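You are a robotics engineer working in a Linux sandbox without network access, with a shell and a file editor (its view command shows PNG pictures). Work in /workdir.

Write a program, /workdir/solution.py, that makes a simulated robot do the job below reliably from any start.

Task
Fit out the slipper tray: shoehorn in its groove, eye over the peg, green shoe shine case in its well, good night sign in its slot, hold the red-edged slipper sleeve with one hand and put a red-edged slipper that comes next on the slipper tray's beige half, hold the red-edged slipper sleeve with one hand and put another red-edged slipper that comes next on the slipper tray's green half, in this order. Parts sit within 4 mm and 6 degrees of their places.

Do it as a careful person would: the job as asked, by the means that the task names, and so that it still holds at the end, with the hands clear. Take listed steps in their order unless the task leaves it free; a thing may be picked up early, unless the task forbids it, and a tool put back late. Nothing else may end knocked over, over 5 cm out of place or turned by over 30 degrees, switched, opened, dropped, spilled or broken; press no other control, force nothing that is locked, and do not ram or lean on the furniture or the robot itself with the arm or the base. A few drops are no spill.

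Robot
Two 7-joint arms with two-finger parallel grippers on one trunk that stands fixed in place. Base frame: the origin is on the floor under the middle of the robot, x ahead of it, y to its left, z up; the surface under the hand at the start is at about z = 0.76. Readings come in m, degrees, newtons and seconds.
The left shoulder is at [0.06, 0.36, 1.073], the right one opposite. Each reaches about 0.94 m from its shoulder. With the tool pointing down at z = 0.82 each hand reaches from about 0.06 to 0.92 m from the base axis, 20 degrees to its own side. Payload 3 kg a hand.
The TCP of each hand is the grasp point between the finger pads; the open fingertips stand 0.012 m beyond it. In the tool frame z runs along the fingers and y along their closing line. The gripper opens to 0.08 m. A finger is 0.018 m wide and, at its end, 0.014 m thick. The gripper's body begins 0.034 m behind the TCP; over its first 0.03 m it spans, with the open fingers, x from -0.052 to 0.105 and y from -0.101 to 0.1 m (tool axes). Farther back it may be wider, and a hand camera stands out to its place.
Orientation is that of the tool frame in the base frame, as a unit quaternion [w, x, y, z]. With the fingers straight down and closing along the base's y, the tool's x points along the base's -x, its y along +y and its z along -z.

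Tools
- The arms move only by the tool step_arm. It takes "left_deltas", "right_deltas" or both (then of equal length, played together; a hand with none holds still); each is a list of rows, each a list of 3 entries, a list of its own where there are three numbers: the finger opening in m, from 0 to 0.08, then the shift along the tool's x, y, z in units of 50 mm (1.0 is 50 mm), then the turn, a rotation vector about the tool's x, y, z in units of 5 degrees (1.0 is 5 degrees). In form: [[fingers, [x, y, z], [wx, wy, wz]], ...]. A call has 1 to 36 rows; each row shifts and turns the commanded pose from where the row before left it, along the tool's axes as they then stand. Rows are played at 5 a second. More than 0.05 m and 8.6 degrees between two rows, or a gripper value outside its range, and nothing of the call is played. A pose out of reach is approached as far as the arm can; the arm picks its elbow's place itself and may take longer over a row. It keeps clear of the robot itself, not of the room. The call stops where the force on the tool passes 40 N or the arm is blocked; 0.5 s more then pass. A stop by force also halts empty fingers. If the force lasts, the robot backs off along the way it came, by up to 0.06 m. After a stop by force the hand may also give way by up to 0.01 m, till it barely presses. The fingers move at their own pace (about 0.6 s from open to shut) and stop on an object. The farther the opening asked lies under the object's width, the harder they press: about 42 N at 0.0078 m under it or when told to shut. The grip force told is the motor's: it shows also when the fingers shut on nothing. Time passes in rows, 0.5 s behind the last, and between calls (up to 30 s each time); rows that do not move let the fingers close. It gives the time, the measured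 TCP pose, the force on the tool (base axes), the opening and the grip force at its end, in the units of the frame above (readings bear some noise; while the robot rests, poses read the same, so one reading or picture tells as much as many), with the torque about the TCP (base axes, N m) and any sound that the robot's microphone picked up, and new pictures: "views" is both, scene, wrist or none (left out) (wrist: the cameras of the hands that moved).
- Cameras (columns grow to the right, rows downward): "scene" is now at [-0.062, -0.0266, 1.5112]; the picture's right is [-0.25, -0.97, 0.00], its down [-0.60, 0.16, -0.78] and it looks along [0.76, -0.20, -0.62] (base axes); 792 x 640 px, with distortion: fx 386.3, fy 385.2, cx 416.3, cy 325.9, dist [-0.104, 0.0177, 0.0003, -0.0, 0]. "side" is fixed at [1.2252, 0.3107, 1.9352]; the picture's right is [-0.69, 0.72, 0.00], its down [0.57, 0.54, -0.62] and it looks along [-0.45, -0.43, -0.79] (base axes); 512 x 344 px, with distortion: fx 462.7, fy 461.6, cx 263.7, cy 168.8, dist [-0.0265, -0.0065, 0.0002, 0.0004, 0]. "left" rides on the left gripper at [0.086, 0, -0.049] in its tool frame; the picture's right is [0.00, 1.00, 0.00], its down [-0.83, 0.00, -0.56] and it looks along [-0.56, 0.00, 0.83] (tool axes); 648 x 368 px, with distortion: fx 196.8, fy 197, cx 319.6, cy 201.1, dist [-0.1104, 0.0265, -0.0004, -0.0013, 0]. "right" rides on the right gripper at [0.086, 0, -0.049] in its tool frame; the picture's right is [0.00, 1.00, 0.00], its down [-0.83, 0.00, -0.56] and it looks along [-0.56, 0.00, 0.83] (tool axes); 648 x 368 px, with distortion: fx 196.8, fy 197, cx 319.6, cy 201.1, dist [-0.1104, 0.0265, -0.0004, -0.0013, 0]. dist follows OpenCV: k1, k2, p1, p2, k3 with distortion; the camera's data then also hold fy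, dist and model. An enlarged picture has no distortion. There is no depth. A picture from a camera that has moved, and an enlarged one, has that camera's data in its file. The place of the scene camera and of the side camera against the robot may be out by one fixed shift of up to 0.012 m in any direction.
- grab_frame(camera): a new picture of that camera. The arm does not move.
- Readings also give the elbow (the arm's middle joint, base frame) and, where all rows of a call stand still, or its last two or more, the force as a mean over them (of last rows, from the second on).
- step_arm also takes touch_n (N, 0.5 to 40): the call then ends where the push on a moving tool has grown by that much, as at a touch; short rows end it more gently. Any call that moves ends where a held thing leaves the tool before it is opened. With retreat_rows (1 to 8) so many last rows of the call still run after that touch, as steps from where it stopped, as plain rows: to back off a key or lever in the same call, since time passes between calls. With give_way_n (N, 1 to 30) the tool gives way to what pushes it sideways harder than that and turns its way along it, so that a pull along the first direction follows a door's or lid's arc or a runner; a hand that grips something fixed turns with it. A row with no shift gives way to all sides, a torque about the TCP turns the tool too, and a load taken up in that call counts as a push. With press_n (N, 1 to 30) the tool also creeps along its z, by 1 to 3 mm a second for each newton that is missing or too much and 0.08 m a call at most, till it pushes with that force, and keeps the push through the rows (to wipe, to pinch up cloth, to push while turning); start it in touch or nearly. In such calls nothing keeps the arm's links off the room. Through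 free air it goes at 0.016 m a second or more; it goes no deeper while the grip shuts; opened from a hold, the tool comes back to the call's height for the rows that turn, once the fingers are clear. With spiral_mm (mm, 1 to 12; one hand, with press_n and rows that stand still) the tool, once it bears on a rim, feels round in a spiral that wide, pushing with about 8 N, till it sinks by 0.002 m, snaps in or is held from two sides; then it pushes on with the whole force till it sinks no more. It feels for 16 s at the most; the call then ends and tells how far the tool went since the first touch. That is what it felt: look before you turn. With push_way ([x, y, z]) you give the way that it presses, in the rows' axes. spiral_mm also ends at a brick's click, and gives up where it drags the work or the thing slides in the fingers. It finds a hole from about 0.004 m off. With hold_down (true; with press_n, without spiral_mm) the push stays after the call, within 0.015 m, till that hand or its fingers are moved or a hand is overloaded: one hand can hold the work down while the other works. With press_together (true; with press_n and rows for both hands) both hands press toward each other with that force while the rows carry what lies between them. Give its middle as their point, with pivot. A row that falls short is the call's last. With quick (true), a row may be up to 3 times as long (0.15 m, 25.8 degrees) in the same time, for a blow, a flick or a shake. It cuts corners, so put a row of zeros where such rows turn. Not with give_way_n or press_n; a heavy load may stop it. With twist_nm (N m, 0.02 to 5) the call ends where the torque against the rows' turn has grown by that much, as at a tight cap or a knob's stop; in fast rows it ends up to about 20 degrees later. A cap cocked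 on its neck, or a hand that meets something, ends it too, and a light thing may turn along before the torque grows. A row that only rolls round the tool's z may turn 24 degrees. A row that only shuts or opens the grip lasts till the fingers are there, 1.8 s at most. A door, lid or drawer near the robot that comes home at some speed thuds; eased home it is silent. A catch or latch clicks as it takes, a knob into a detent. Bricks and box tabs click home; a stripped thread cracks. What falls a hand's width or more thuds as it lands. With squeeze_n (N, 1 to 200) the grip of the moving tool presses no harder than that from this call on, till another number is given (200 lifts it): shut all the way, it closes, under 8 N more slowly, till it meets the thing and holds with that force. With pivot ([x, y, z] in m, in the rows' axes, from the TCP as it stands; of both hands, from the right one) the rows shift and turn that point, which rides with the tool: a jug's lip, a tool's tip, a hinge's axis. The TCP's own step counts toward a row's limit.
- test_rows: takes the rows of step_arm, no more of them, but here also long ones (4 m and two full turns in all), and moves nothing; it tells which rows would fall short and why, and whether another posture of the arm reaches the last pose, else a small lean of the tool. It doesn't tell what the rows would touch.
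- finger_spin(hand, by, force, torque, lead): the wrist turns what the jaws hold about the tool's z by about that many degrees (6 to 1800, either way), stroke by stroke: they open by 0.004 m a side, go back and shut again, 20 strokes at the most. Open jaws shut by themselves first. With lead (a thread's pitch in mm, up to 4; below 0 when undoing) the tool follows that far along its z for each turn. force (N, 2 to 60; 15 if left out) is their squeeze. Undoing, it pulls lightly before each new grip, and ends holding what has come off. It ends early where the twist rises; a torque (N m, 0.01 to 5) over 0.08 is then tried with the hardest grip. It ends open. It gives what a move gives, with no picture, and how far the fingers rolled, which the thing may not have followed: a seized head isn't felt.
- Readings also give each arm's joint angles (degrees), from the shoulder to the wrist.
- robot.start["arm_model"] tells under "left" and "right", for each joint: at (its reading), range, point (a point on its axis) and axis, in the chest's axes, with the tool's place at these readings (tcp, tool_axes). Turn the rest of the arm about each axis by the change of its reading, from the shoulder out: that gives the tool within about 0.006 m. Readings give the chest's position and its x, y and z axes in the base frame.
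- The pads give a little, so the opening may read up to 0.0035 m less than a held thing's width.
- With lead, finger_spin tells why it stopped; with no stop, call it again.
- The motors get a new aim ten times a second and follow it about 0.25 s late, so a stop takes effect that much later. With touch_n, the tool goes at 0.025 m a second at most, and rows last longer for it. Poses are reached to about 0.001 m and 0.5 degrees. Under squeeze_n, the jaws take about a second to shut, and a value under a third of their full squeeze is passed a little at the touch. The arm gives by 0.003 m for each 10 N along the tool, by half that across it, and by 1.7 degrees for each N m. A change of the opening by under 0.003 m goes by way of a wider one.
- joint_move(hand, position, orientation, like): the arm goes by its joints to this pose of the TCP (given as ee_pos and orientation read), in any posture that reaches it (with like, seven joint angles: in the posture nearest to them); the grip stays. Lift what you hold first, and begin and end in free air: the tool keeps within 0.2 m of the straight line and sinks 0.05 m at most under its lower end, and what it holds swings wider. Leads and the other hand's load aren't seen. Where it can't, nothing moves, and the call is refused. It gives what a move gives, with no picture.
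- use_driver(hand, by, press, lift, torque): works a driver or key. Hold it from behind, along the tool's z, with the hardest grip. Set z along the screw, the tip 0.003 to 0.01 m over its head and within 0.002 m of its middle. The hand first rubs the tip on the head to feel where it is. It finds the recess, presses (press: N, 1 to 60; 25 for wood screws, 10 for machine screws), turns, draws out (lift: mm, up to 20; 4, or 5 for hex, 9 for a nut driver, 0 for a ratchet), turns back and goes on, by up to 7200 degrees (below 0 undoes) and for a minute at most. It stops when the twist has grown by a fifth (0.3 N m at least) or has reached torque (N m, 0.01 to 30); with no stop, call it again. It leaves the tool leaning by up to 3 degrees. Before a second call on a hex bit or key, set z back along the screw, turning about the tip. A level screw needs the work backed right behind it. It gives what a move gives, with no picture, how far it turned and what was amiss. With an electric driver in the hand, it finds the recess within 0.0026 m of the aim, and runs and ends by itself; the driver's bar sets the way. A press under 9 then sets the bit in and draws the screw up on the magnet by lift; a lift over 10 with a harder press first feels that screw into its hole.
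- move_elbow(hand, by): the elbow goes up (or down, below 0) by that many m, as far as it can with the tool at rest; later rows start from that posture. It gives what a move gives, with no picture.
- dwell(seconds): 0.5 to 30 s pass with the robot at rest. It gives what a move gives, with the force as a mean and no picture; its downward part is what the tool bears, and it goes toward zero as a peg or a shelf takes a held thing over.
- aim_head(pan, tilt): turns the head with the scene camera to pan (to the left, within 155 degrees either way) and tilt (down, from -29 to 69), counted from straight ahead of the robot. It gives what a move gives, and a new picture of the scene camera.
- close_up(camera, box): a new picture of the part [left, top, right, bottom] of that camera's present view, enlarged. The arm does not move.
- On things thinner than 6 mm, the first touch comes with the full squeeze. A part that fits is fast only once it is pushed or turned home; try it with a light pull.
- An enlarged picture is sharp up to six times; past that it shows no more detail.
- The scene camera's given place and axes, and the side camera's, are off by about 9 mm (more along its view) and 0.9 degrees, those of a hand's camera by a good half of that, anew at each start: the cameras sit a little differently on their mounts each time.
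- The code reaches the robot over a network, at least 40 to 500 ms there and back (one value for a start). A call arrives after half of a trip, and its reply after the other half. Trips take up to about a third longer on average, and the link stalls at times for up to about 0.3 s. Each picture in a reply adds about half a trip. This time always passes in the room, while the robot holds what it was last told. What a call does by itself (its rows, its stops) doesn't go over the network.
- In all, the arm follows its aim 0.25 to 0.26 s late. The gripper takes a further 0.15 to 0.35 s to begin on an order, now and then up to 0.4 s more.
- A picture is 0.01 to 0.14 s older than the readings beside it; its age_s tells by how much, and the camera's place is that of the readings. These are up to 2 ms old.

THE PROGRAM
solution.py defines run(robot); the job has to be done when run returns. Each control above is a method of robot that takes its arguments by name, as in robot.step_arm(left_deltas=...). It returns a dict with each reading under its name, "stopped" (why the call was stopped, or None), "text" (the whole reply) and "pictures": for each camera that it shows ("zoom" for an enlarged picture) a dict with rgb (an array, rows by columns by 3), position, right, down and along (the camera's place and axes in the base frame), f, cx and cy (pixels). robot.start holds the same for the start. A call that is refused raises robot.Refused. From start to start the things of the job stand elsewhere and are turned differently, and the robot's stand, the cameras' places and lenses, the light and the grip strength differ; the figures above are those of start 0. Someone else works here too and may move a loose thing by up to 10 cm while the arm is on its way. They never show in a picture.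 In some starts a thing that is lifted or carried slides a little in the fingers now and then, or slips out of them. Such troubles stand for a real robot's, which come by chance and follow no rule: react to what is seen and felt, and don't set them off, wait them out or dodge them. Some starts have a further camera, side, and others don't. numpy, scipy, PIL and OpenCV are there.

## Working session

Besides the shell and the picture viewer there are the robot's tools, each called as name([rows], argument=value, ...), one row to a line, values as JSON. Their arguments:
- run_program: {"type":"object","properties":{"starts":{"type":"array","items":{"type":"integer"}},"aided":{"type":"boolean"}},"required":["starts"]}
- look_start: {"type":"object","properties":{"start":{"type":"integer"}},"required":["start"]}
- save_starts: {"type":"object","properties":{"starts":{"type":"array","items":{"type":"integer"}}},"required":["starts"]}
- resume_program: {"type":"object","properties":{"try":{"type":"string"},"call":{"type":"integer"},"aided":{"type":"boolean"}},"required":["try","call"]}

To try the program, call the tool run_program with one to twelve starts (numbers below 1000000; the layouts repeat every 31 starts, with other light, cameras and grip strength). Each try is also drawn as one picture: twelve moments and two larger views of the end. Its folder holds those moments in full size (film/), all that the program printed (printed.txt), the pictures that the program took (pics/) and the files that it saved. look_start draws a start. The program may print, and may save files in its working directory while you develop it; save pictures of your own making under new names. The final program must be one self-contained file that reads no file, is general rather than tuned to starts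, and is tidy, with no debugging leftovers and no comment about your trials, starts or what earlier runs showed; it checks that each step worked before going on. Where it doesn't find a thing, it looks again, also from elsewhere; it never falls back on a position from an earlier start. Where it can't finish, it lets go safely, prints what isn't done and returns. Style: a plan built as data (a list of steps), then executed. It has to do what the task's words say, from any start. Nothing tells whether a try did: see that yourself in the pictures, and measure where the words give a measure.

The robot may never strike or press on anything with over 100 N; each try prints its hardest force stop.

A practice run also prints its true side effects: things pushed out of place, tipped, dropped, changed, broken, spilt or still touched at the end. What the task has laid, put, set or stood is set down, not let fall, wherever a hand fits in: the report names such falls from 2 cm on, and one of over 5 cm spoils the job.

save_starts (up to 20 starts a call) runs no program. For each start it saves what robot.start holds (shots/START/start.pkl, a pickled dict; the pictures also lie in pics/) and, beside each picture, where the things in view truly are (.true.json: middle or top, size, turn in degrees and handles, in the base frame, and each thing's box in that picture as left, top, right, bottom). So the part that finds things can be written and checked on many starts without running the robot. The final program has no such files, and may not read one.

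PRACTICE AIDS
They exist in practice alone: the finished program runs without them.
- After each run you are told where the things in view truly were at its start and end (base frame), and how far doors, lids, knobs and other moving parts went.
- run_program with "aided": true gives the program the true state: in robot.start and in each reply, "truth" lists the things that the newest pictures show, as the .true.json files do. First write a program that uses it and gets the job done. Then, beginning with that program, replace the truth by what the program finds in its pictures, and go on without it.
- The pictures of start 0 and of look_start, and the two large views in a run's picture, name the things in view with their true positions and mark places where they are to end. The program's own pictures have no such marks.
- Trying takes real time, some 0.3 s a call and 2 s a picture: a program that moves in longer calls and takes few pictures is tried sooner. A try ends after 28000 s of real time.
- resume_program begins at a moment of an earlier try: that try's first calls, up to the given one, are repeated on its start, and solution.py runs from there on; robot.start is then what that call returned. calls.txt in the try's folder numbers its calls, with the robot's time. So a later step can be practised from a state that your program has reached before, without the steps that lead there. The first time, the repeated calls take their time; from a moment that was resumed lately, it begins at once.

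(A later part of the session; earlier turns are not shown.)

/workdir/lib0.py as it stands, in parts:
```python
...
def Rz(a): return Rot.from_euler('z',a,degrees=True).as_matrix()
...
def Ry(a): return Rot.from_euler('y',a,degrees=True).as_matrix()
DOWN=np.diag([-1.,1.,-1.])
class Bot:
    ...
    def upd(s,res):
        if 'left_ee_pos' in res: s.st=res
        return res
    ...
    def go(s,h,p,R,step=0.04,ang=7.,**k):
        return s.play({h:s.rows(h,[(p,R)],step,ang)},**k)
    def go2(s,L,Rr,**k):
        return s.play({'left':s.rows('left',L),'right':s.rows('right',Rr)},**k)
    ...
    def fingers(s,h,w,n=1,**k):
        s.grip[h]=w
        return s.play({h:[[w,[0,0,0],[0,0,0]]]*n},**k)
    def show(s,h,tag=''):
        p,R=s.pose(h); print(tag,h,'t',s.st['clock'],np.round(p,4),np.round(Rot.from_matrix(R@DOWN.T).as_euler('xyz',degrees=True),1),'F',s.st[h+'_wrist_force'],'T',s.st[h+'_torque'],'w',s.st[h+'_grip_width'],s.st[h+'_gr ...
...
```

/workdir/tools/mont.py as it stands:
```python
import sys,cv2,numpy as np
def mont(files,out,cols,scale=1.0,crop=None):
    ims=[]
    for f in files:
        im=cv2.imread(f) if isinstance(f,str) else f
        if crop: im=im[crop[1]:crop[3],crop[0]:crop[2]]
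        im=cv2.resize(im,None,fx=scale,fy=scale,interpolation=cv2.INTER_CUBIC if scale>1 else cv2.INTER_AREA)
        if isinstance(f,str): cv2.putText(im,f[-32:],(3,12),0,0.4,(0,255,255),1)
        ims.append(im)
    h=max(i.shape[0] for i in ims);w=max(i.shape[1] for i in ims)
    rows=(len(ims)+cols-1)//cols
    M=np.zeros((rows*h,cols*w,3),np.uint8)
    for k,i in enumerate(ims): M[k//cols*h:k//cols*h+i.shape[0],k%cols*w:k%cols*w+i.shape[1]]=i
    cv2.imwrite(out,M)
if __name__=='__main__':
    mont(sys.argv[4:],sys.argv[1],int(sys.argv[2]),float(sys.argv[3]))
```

View /workdir/view/a.png

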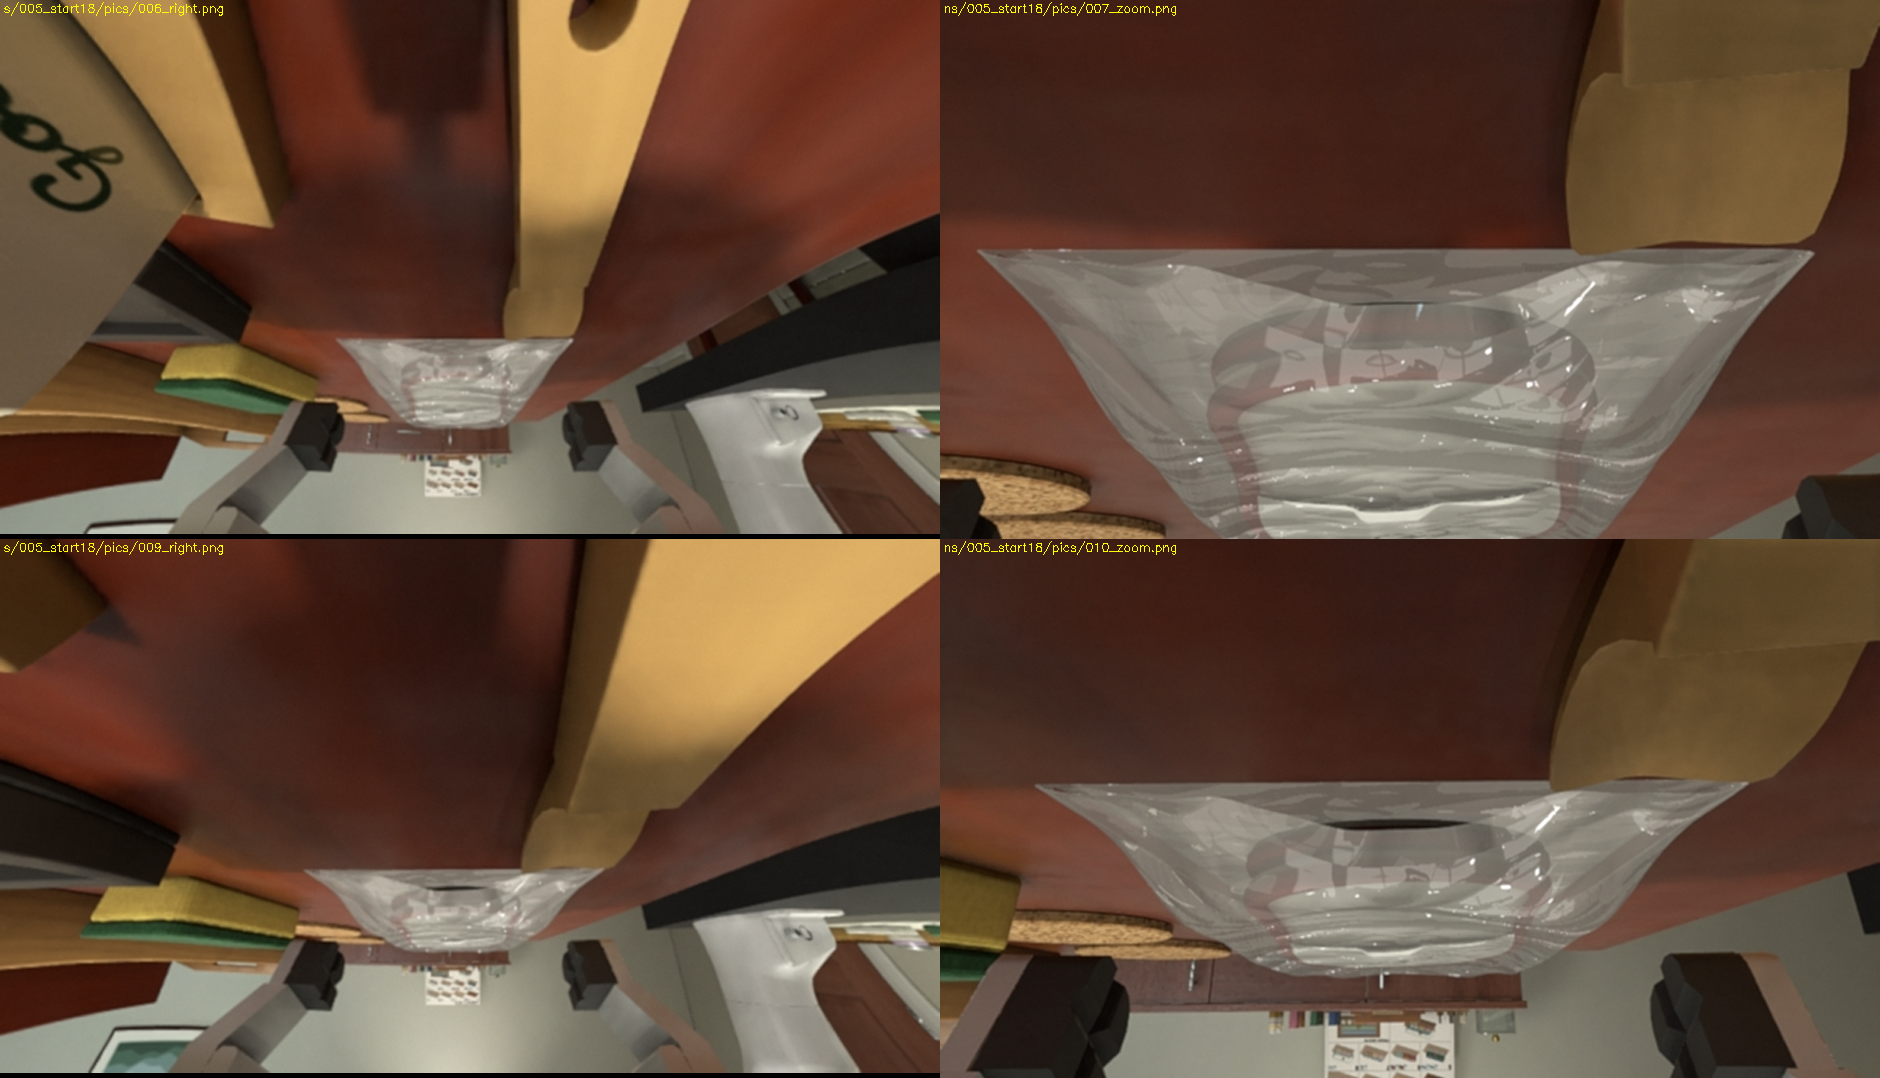

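View /workdir/view/b.png

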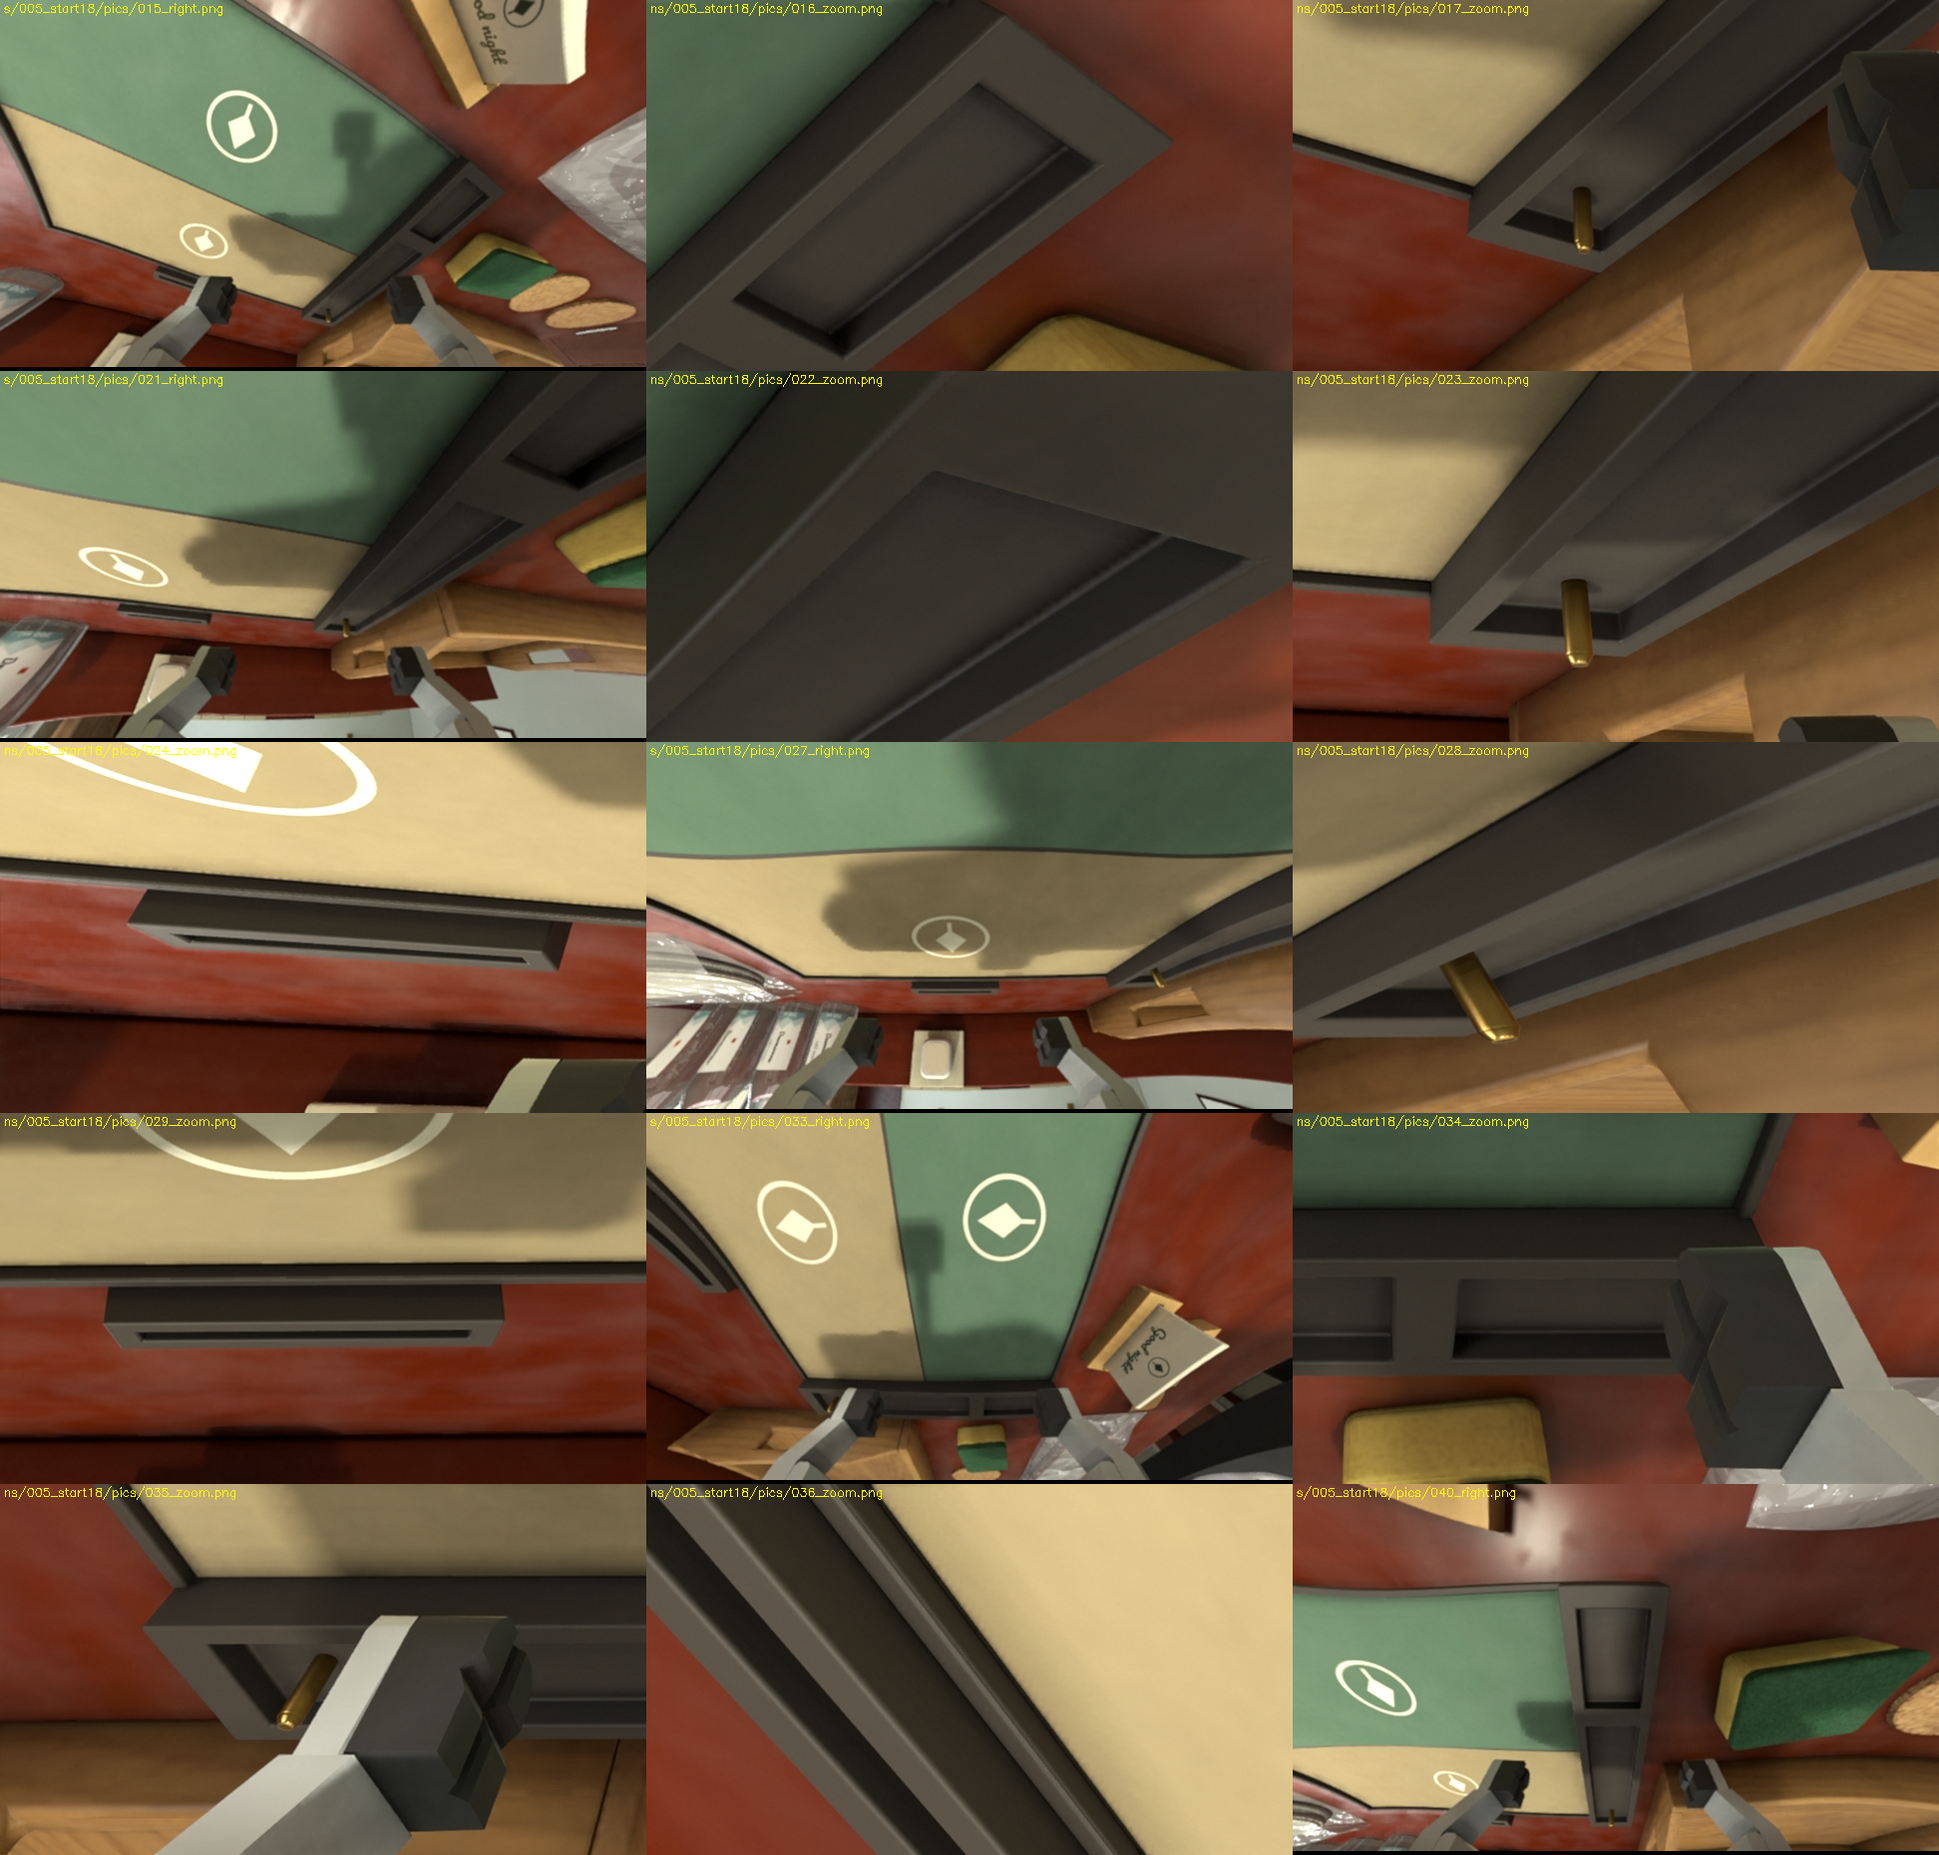

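```bash
cd /workdir; R=runs/005_start18; P=$R/pics; python3 - <<'E'
import pickle,glob,numpy as np,cv2
import sys; sys.path.insert(0,'tools')
for n in ['t0','t1','t5','t6_0']:
    d=pickle.load(open(f'runs/005_start18/{n}.pkl','rb'))
    print(n,[k for k in d], {k:v for k,v in list(d['pictures'].values())[0].items() if k!='rgb'})
E
python3 tools/mont.py view/b.png 3 1.0 $(ls $P/*.png | sed -n 25,30p)
```

```text
t0 ['stopped', 'taken', 'truth', 'pictures'] {'position': array([ 0.7089, -0.2448,  0.9108]), 'right': array([-0.5025,  0.8646, -0.0045]), 'down': array([0.7153, 0.4185, 0.5596]), 'along': array([ 0.4858,  0.278 , -0.8288]), 'f': 196.8, 'cx': 319.6, 'cy': 201.1, 'fy': 197.0, 'dist': array([-0.1104,  0.0265, -0.0004, -0.0013,  0.    ]), 'model': 'radial', 'age_s': 0.029}
t1 ['stopped', 'taken', 'truth', 'pictures'] {'position': array([ 0.756 , -0.1762,  0.8378]), 'right': array([-2.602e-01,  9.655e-01,  2.000e-04]), 'down': array([0.4964, 0.1336, 0.8578]), 'along': array([ 0.8282,  0.2233, -0.514 ]), 'f': 196.8, 'cx': 319.6, 'cy': 201.1, 'fy': 197.0, 'dist': array([-0.1104,  0.0265, -0.0004, -0.0013,  0.    ]), 'model': 'radial', 'age_s': 0.037}
t5 ['stopped', 'taken', 'truth', 'pictures'] {'position': array([ 0.6514, -0.2489,  0.9717]), 'right': array([ 0.0025,  1.    , -0.002 ]), 'down': array([ 0.8244, -0.001 ,  0.5659]), 'along': array([ 0.566 , -0.0031, -0.8244]), 'f': 196.8, 'cx': 319.6, 'cy': 201.1, 'fy': 197.0, 'dist': array([-0.1104,  0.0265, -0.0004, -0.0013,  0.    ]), 'model': 'radial', 'age_s': 0.03}
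t6_0 ['stopped', '1.54 times; it has an f, cx and cy of its own', 'truth', 'pictures'] {'position': array([ 0.6417, -0.2401,  0.9478]), 'right': array([0.7065, 0.7077, 0.004 ]), 'down': array([ 0.5835, -0.5856,  0.5627]), 'along': array([ 0.4005, -0.3953, -0.8267]), 'f': 303.4, 'cx': 138.2, 'cy': 165.2, 'age_s': 0.03}
```

View /workdir/view/b.png

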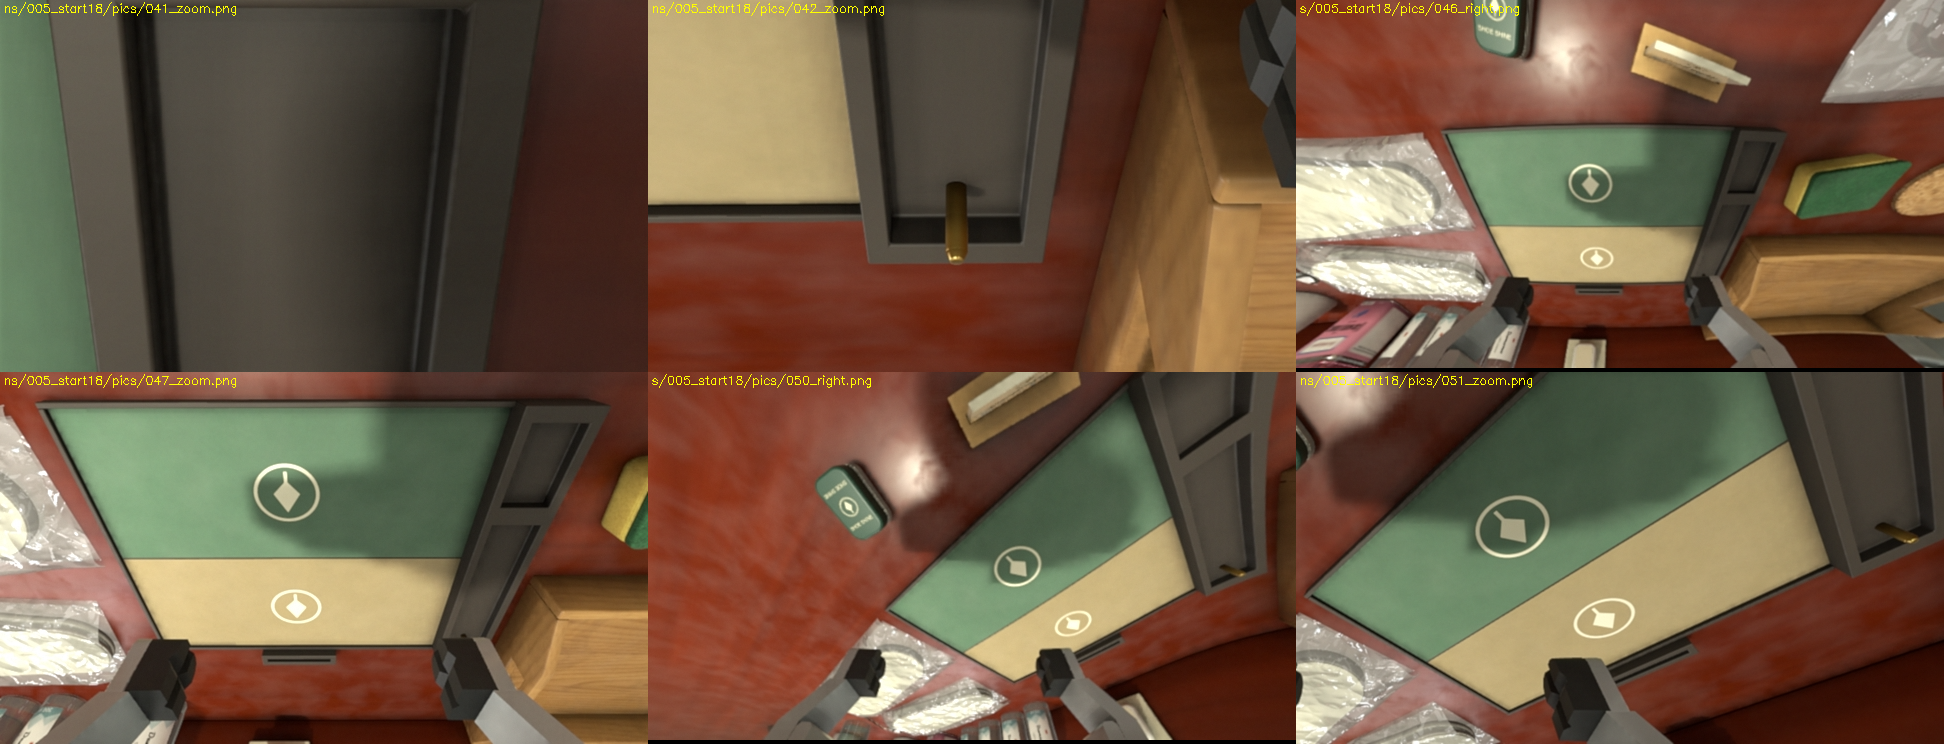

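```bash
cd /workdir; cat >> lib0.py <<'E'
def tr(res,*names):
    for t in res.get('truth') or []:
        if any(n in t['name'] for n in names) and 'grey' not in t['name']:
            print('    ',t['name'],t.get('centre',t.get('top')),t.get('corners',''),t.get('top_z',''),t.get('yaw',''),t.get('tilt',''))
def scene_zoom(robot,P,half=90):
    pic=robot.scenepic
    v=np.array(P)-pic['position']; z=v@pic['along']; u=pic['cx']+pic['f']*(v@pic['right'])/z; w=pic['cy']+pic['f']*(v@pic['down'])/z
    return robot.close_up(camera='scene',box=[int(u-half),int(w-half*.8),int(u+half),int(w+half*.8)])
E
cat > exp1.py <<'E'
def run(robot):
    b=Bot(robot)
    y0=-0.03
    b.go2([((0.56,y0+0.3,0.9),DOWN)],[((0.5,-0.1,0.95),DOWN)])
    b.show('left'); b.upd(robot.dwell(seconds=1)); b.show('left'); print(b.st['left_orientation'])
    b.fingers('left',0.04,3); b.show('left'); b.fingers('left',0.04,3); b.show('left')
    b.go('right',(0.46,0.03,0.85),Rz(30)@Ry(-15)@DOWN); b.show('right')
    def look(tag):
        r=robot.close_up(camera='right',box=[130,100,520,368]); b.show('left',tag); tr(r,'red-edged')
    look('start')
    b.go('left',(0.59,y0+0.295,0.80),DOWN); b.show('left')
    robot.grab_frame(camera='left')
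    r=b.go('left',(0.59,y0+0.295,0.772),DOWN,touch_n=3); look('down')
    r=b.fingers('left',0.0,4); look('shut'); robot.grab_frame(camera='left')
    for dy,z in [(0.295,0.82),(0.275,0.88),(0.24,0.95),(0.20,1.0),(0.17,1.04),(0.17,1.08)]:
        b.go('left',(0.59,y0+dy,z),DOWN,step=0.015); look('lift')
E
cat lib0.py exp1.py > solution.py
```

```text
(no output)
```

run_program(starts=[18], aided=true)

```text
start 18: the program ran to its end; ended at 27 s after 25 calls; force stops 0; side effects: none; picture: runs/006_start18/film.png
truly, at the start (base frame, m): shoehorn middle [0.556, -0.119, 0.768], turned -171.0 degrees; shoe shine case middle [0.601, -0.33, 0.773], turned 72.0 degrees; good night sign middle [0.638, -0.186, 0.792], turned -106.0 degrees; red-edged slipper middle [0.59, 0.145, 0.764]; red-edged slipper sleeve middle [0.59, 0.124, 0.769]; slipper tray's beige half top [0.89, -0.274, 0.765], turned -90.0 degrees; red-edged slipper middle [0.59, 0.146, 0.773]; slipper tray's green half top [0.759, -0.274, 0.765], turned -90.0 degrees; coaster middle [0.76, 0.195, 0.763], turned -90.0 degrees; coaster middle [0.76, 0.32, 0.763], turned -90.0 degrees; sponge middle [0.755, 0.03, 0.776]; sign holder middle [0.638, -0.186, 0.767], turned -106.0 degrees; wooden tray middle [0.99, 0.165, 0.791], turned -90.0 degrees
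truly, at the end (base frame, m): shoehorn middle [0.556, -0.119, 0.768], turned -171.0 degrees; shoe shine case middle [0.601, -0.33, 0.773], turned 72.0 degrees; good night sign middle [0.638, -0.186, 0.792], turned -106.0 degrees; red-edged slipper middle [0.591, 0.163, 0.764]; red-edged slipper sleeve middle [0.591, 0.142, 0.769]; slipper tray's beige half top [0.89, -0.274, 0.765], turned -90.0 degrees; red-edged slipper middle [0.591, 0.163, 0.773]; slipper tray's green half top [0.759, -0.274, 0.765], turned -90.0 degrees; sign holder middle [0.638, -0.186, 0.767], turned -106.0 degrees; sponge middle [0.755, 0.03, 0.776]; coaster middle [0.76, 0.195, 0.763], turned -90.0 degrees; coaster middle [0.76, 0.32, 0.763], turned -90.0 degrees
ged slipper [0.591, 0.163, 0.773] [[0.625, 0.028, 0.772], [0.629, 0.275, 0.777], [0.549, 0.274, 0.774], [0.559, 0.028, 0.77]] 0.78  
lift left t 20.9 [0.5895 0.21   0.9496] [-0.1 -0.1  0. ] F [-0.4, -0.3, -0.3] T [0.01, 0.01, -0.02] w 0.0 25.2 q [11.1, 9.5, 4.7, 125.9, -1.0, 44.6, 16.6]
     red-edged slipper [0.591, 0.163, 0.764] [[0.625, 0.028, 0.763], [0.629, 0.274, 0.765], [0.55, 0.273, 0.765], [0.559, 0.027, 0.763]] 0.77  
     red-edged slipper sleeve [0.591, 0.142, 0.769] [[0.666, -0.011, 0.76], [0.662, 0.301, 0.76], [0.516, 0.299, 0.76], [0.52, -0.013, 0.761]] 0.783  
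     red-edged slipper [0.591, 0.163, 0.773] [[0.625, 0.028, 0.772], [0.629, 0.275, 0.777], [0.549, 0.274, 0.774], [0.559, 0.028, 0.77]] 0.78  
lift left t 22.9 [0.5899 0.1702 1.0016] [0.  0.3 0. ] F [-0.6, -0.2, -0.8] T [0.01, -0.02, 0.01] w 0.0 25.3 q [13.3, 7.1, 6.5, 120.4, -0.8, 52.9, 20.3]
     red-edged slipper [0.591, 0.163, 0.764] [[0.625, 0.028, 0.763], [0.629, 0.274, 0.765], [0.55, 0.273, 0.765], [0.559, 0.027, 0.763]] 0.77  
     red-edged slipper sleeve [0.591, 0.142, 0.769] [[0.666, -0.011, 0.76], [0.662, 0.301, 0.76], [0.516, 0.299, 0.76], [0.52, -0.013, 0.761]] 0.783  
     red-edged slipper [0.591, 0.163, 0.773] [[0.625, 0.028, 0.772], [0.629, 0.275, 0.777], [0.549, 0.274, 0.774], [0.559, 0.028, 0.77]] 0.78  
lift left t 24.7 [0.5908 0.1388 1.0408] [-0.1 -0.3  0. ] F [0.1, -0.2, -0.9] T [0.0, 0.01, 0.02] w 0.0 24.4 q [15.0, 6.2, 7.8, 115.5, -1.1, 58.0, 23.4]
     red-edged slipper [0.591, 0.163, 0.764] [[0.625, 0.028, 0.763], [0.629, 0.274, 0.765], [0.55, 0.273, 0.765], [0.559, 0.027, 0.763]] 0.77  
     red-edged slipper sleeve [0.591, 0.142, 0.769] [[0.666, -0.011, 0.76], [0.662, 0.301, 0.76], [0.516, 0.299, 0.76], [0.52, -0.013, 0.761]] 0.783  
     red-edged slipper [0.591, 0.163, 0.773] [[0.625, 0.028, 0.772], [0.629, 0.275, 0.777], [0.549, 0.274, 0.774], [0.559, 0.028, 0.77]] 0.78  
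lift left t 26.4 [0.5911 0.139  1.0789] [-0.1  0.2 -0. ] F [-1.1, 0.4, -0.4] T [0.0, 0.0, -0.06] w 0.0 25.4 q [14.9, 4.5, 7.9, 111.8, -0.5, 63.9, 23.0]
     red-edged slipper [0.591, 0.163, 0.764] [[0.625, 0.028, 0.763], [0.629, 0.274, 0.765], [0.55, 0.273, 0.765], [0.559, 0.027, 0.763]] 0.77  
     red-edged slipper sleeve [0.591, 0.142, 0.769] [[0.666, -0.011, 0.76], [0.662, 0.301, 0.76], [0.516, 0.299, 0.76], [0.52, -0.013, 0.761]] 0.783  
     red-edged slipper [0.591, 0.163, 0.773] [[0.625, 0.028, 0.772], [0.629, 0.275, 0.777], [0.549, 0.274, 0.774], [0.559, 0.028, 0.77]] 0.78
```

```bash
cd /workdir; cat > tools/last.sh <<'E'
#!/bin/bash
# usage: last.sh cols scale [from to]
R=$(ls -d runs/* | tail -1); echo $R
cut -c1-${W:-230} $R/printed.txt
F=$(ls $R/pics/*.png | grep -v '/000_' | sed -n ${3:-1},${4:-99}p)
python3 tools/mont.py view/a.png ${1:-3} ${2:-1.0} $F
E
chmod +x tools/last.sh; tools/last.sh
```

```text
runs/006_start18
 left t 2.4 [0.5592 0.2704 0.9009] [0. 0. 0.] F [-0.7, -0.1, 0.6] T [0.0, 0.01, 0.04] w 0.0802 0.0 q [7.3, 8.7, 2.8, 135.9, -0.7, 35.4, 10.7]
 left t 4.1 [0.5592 0.2704 0.9009] [0. 0. 0.] F [0.2, 0.2, 0.4] T [-0.01, 0.01, 0.01] w 0.0802 0.0 q [7.3, 8.7, 2.8, 135.9, -0.7, 35.4, 10.7]
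[0.0, 0.0, 1.0, 0.0]
 left t 5.8 [0.5592 0.2704 0.9009] [0. 0. 0.] F [-0.9, -0.8, 0.3] T [0.02, 0.02, 0.06] w 0.0399 0.0 q [7.3, 8.7, 2.8, 135.9, -0.7, 35.4, 10.7]
 left t 7.2 [0.5592 0.2704 0.9009] [0. 0. 0.] F [-0.9, 0.3, -0.2] T [-0.02, 0.02, -0.02] w 0.0399 0.1 q [7.3, 8.7, 2.8, 135.9, -0.7, 35.4, 10.7]
 right t 9.0 [0.4578 0.0304 0.8505] [  0.2 -14.8  30. ] F [-0.5, 0.1, 0.1] T [-0.02, -0.01, -0.01] w 0.0799 0.1 q [28.0, 20.6, 13.3, 133.7, -31.8, 13.4, 40.1]
start left t 9.0 [0.5593 0.2708 0.9005] [0. 0. 0.] F [0.7, -0.5, -0.8] T [-0.02, 0.01, 0.01] w 0.0399 0.1 q [7.3, 8.7, 2.8, 135.9, -0.7, 35.4, 10.7]
     red-edged slipper [0.59, 0.145, 0.764] [[0.623, 0.01, 0.763], [0.63, 0.256, 0.765], [0.55, 0.256, 0.765], [0.557, 0.01, 0.763]] 0.77  
     red-edged slipper sleeve [0.59, 0.124, 0.769] [[0.663, -0.03, 0.76], [0.663, 0.282, 0.76], [0.517, 0.282, 0.76], [0.517, -0.03, 0.761]] 0.783  
     red-edged slipper [0.59, 0.146, 0.773] [[0.623, 0.011, 0.772], [0.63, 0.257, 0.777], [0.55, 0.257, 0.774], [0.557, 0.011, 0.77]] 0.78  
 left t 10.7 [0.5912 0.2639 0.8001] [0. 0. 0.] F [-0.6, 0.0, 0.3] T [0.01, -0.03, 0.01] w 0.0399 0.0 q [7.9, 26.4, 2.1, 128.5, -2.2, 25.2, 11.7]
STOP stopped in row 1 (left hand): the force on the tool changed by as much as was asked; the commanded pose now lies on the row's line, as far along as the tool got
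down left t 12.4 [0.5908 0.264  0.791 ] [-0.1  0.   0. ] F [0.1, 0.0, 1.5] T [-0.06, 0.02, 0.02] w 0.0399 0.1 q [7.8, 27.6, 2.1, 128.4, -2.1, 24.0, 11.7]
     red-edged slipper [0.59, 0.145, 0.764] [[0.623, 0.01, 0.763], [0.63, 0.256, 0.765], [0.55, 0.256, 0.765], [0.557, 0.01, 0.763]] 0.77  
     red-edged slipper sleeve [0.59, 0.124, 0.769] [[0.663, -0.03, 0.76], [0.663, 0.282, 0.76], [0.517, 0.282, 0.76], [0.517, -0.03, 0.761]] 0.783  
     red-edged slipper [0.59, 0.145, 0.774] [[0.623, 0.01, 0.773], [0.63, 0.257, 0.773], [0.55, 0.256, 0.774], [0.557, 0.011, 0.773]] 0.78  
shut left t 14.7 [0.5907 0.2638 0.7908] [-0.2  0.   0. ] F [-0.2, 0.1, 2.4] T [-0.03, 0.01, -0.01] w 0.0 24.6 q [7.8, 27.6, 2.2, 128.4, -2.1, 24.0, 11.7]
     red-edged slipper [0.591, 0.162, 0.764] [[0.625, 0.028, 0.763], [0.629, 0.274, 0.765], [0.55, 0.273, 0.765], [0.559, 0.027, 0.763]] 0.77  
     red-edged slipper sleeve [0.591, 0.142, 0.769] [[0.665, -0.011, 0.761], [0.662, 0.301, 0.76], [0.516, 0.299, 0.76], [0.519, -0.013, 0.763]] 0.785  
     red-edged slipper [0.591, 0.163, 0.774] [[0.625, 0.028, 0.773], [0.629, 0.275, 0.773], [0.55, 0.274, 0.774], [0.559, 0.028, 0.774]] 0.78  
lift left t 16.6 [0.5907 0.2663 0.8189] [0.3 0.  0. ] F [-0.8, 1.5, -0.1] T [-0.02, 0.01, 0.04] w 0.0 25.3 q [7.9, 23.6, 2.0, 129.2, -2.3, 27.3, 11.8]
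     red-edged slipper [0.591, 0.162, 0.764] [[0.625, 0.028, 0.763], [0.629, 0.274, 0.765], [0.55, 0.273, 0.765], [0.559, 0.027, 0.763]] 0.77  
     red-edged slipper sleeve [0.591, 0.142, 0.769] [[0.666, -0.011, 0.76], [0.662, 0.301, 0.76], [0.516, 0.299, 0.76], [0.52, -0.013, 0.761]] 0.783  
     red-edged slipper [0.591, 0.163, 0.773] [[0.625, 0.028, 0.772], [0.629, 0.275, 0.776], [0.55, 0.274, 0.774], [0.559, 0.028, 0.77]] 0.78  
lift left t 18.7 [0.5877 0.2449 0.8802] [-0.1 -0.1  0. ] F [-0.3, 0.4, -0.3] T [0.01, 0.02, 0.01] w 0.0 24.9 q [9.1, 15.6, 3.2, 129.6, -1.4, 34.7, 13.3]
     red-edged slipper [0.591, 0.163, 0.764] [[0.625, 0.028, 0.763], [0.629, 0.274, 0.765], [0.55, 0.273, 0.765], [0.559, 0.027, 0.763]] 0.77  
     red-edged slipper sleeve [0.591, 0.142, 0.769] [[0.666, -0.011, 0.76], [0.662, 0.301, 0.76], [0.516, 0.299, 0.76], [0.52, -0.013, 0.761]] 0.783  
     red-edged slipper [0.591, 0.163, 0.773] [[0.625, 0.028, 0.772], [0.629, 0.275, 0.777], [0.549, 0.274, 0.774], [0.559, 0.028, 0.77]] 0.78  
lift left t 20.9 [0.5895 0.21   0.9496] [-0.1 -0.1  0. ] F [-0.4, -0.3, -0.3] T [0.01, 0.01, -0.02] w 0.0 25.2 q [11.1, 9.5, 4.7, 125.9, -1.0, 44.6, 16.6]
     red-edged slipper [0.591, 0.163, 0.764] [[0.625, 0.028, 0.763], [0.629, 0.274, 0.765], [0.55, 0.273, 0.765], [0.559, 0.027, 0.763]] 0.77  
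     red-edged slipper sleeve [0.591, 0.142, 0.769] [[0.666, -0.011, 0.76], [0.662, 0.301, 0.76], [0.516, 0.299, 0.76], [0.52, -0.013, 0.761]] 0.783  
     red-edged slipper [0.591, 0.163, 0.773] [[0.625, 0.028, 0.772], [0.629, 0.275, 0.777], [0.549, 0.274, 0.774], [0.559, 0.028, 0.77]] 0.78  
lift left t 22.9 [0.5899 0.1702 1.0016] [0.  0.3 0. ] F [-0.6, -0.2, -0.8] T [0.01, -0.02, 0.01] w 0.0 25.3 q [13.3, 7.1, 6.5, 120.4, -0.8, 52.9, 20.3]
     red-edged slipper [0.591, 0.163, 0.764] [[0.625, 0.028, 0.763], [0.629, 0.274, 0.765], [0.55, 0.273, 0.765], [0.559, 0.027, 0.763]] 0.77  
     red-edged slipper sleeve [0.591, 0.142, 0.769] [[0.666, -0.011, 0.76], [0.662, 0.301, 0.76], [0.516, 0.299, 0.76], [0.52, -0.013, 0.761]] 0.783  
     red-edged slipper [0.591, 0.163, 0.773] [[0.625, 0.028, 0.772], [0.629, 0.275, 0.777], [0.549, 0.274, 0.774], [0.559, 0.028, 0.77]] 0.78  
lift left t 24.7 [0.5908 0.1388 1.0408] [-0.1 -0.3  0. ] F [0.1, -0.2, -0.9] T [0.0, 0.01, 0.02] w 0.0 24.4 q [15.0, 6.2, 7.8, 115.5, -1.1, 58.0, 23.4]
     red-edged slipper [0.591, 0.163, 0.764] [[0.625, 0.028, 0.763], [0.629, 0.274, 0.765], [0.55, 0.273, 0.765], [0.559, 0.027, 0.763]] 0.77  
     red-edged slipper sleeve [0.591, 0.142, 0.769] [[0.666, -0.011, 0.76], [0.662, 0.301, 0.76], [0.516, 0.299, 0.76], [0.52, -0.013, 0.761]] 0.783  
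     red-edged slipper [0.591, 0.163, 0.773] [[0.625, 0.028, 0.772], [0.629, 0.275, 0.777], [0.549, 0.274, 0.774], [0.559, 0.028, 0.77]] 0.78  
lift left t 26.4 [0.5911 0.139  1.0789] [-0.1  0.2 -0. ] F [-1.1, 0.4, -0.4] T [0.0, 0.0, -0.06] w 0.0 25.4 q [14.9, 4.5, 7.9, 111.8, -0.5, 63.9, 23.0]
     red-edged slipper [0.591, 0.163, 0.764] [[0.625, 0.028, 0.763], [0.629, 0.274, 0.765], [0.55, 0.273, 0.765], [0.559, 0.027, 0.763]] 0.77  
     red-edged slipper sleeve [0.591, 0.142, 0.769] [[0.666, -0.011, 0.76], [0.662, 0.301, 0.76], [0.516, 0.299, 0.76], [0.52, -0.013, 0.761]] 0.783  
     red-edged slipper [0.591, 0.163, 0.773] [[0.625, 0.028, 0.772], [0.629, 0.275, 0.777], [0.549, 0.274, 0.774], [0.559, 0.028, 0.77]] 0.78  
```

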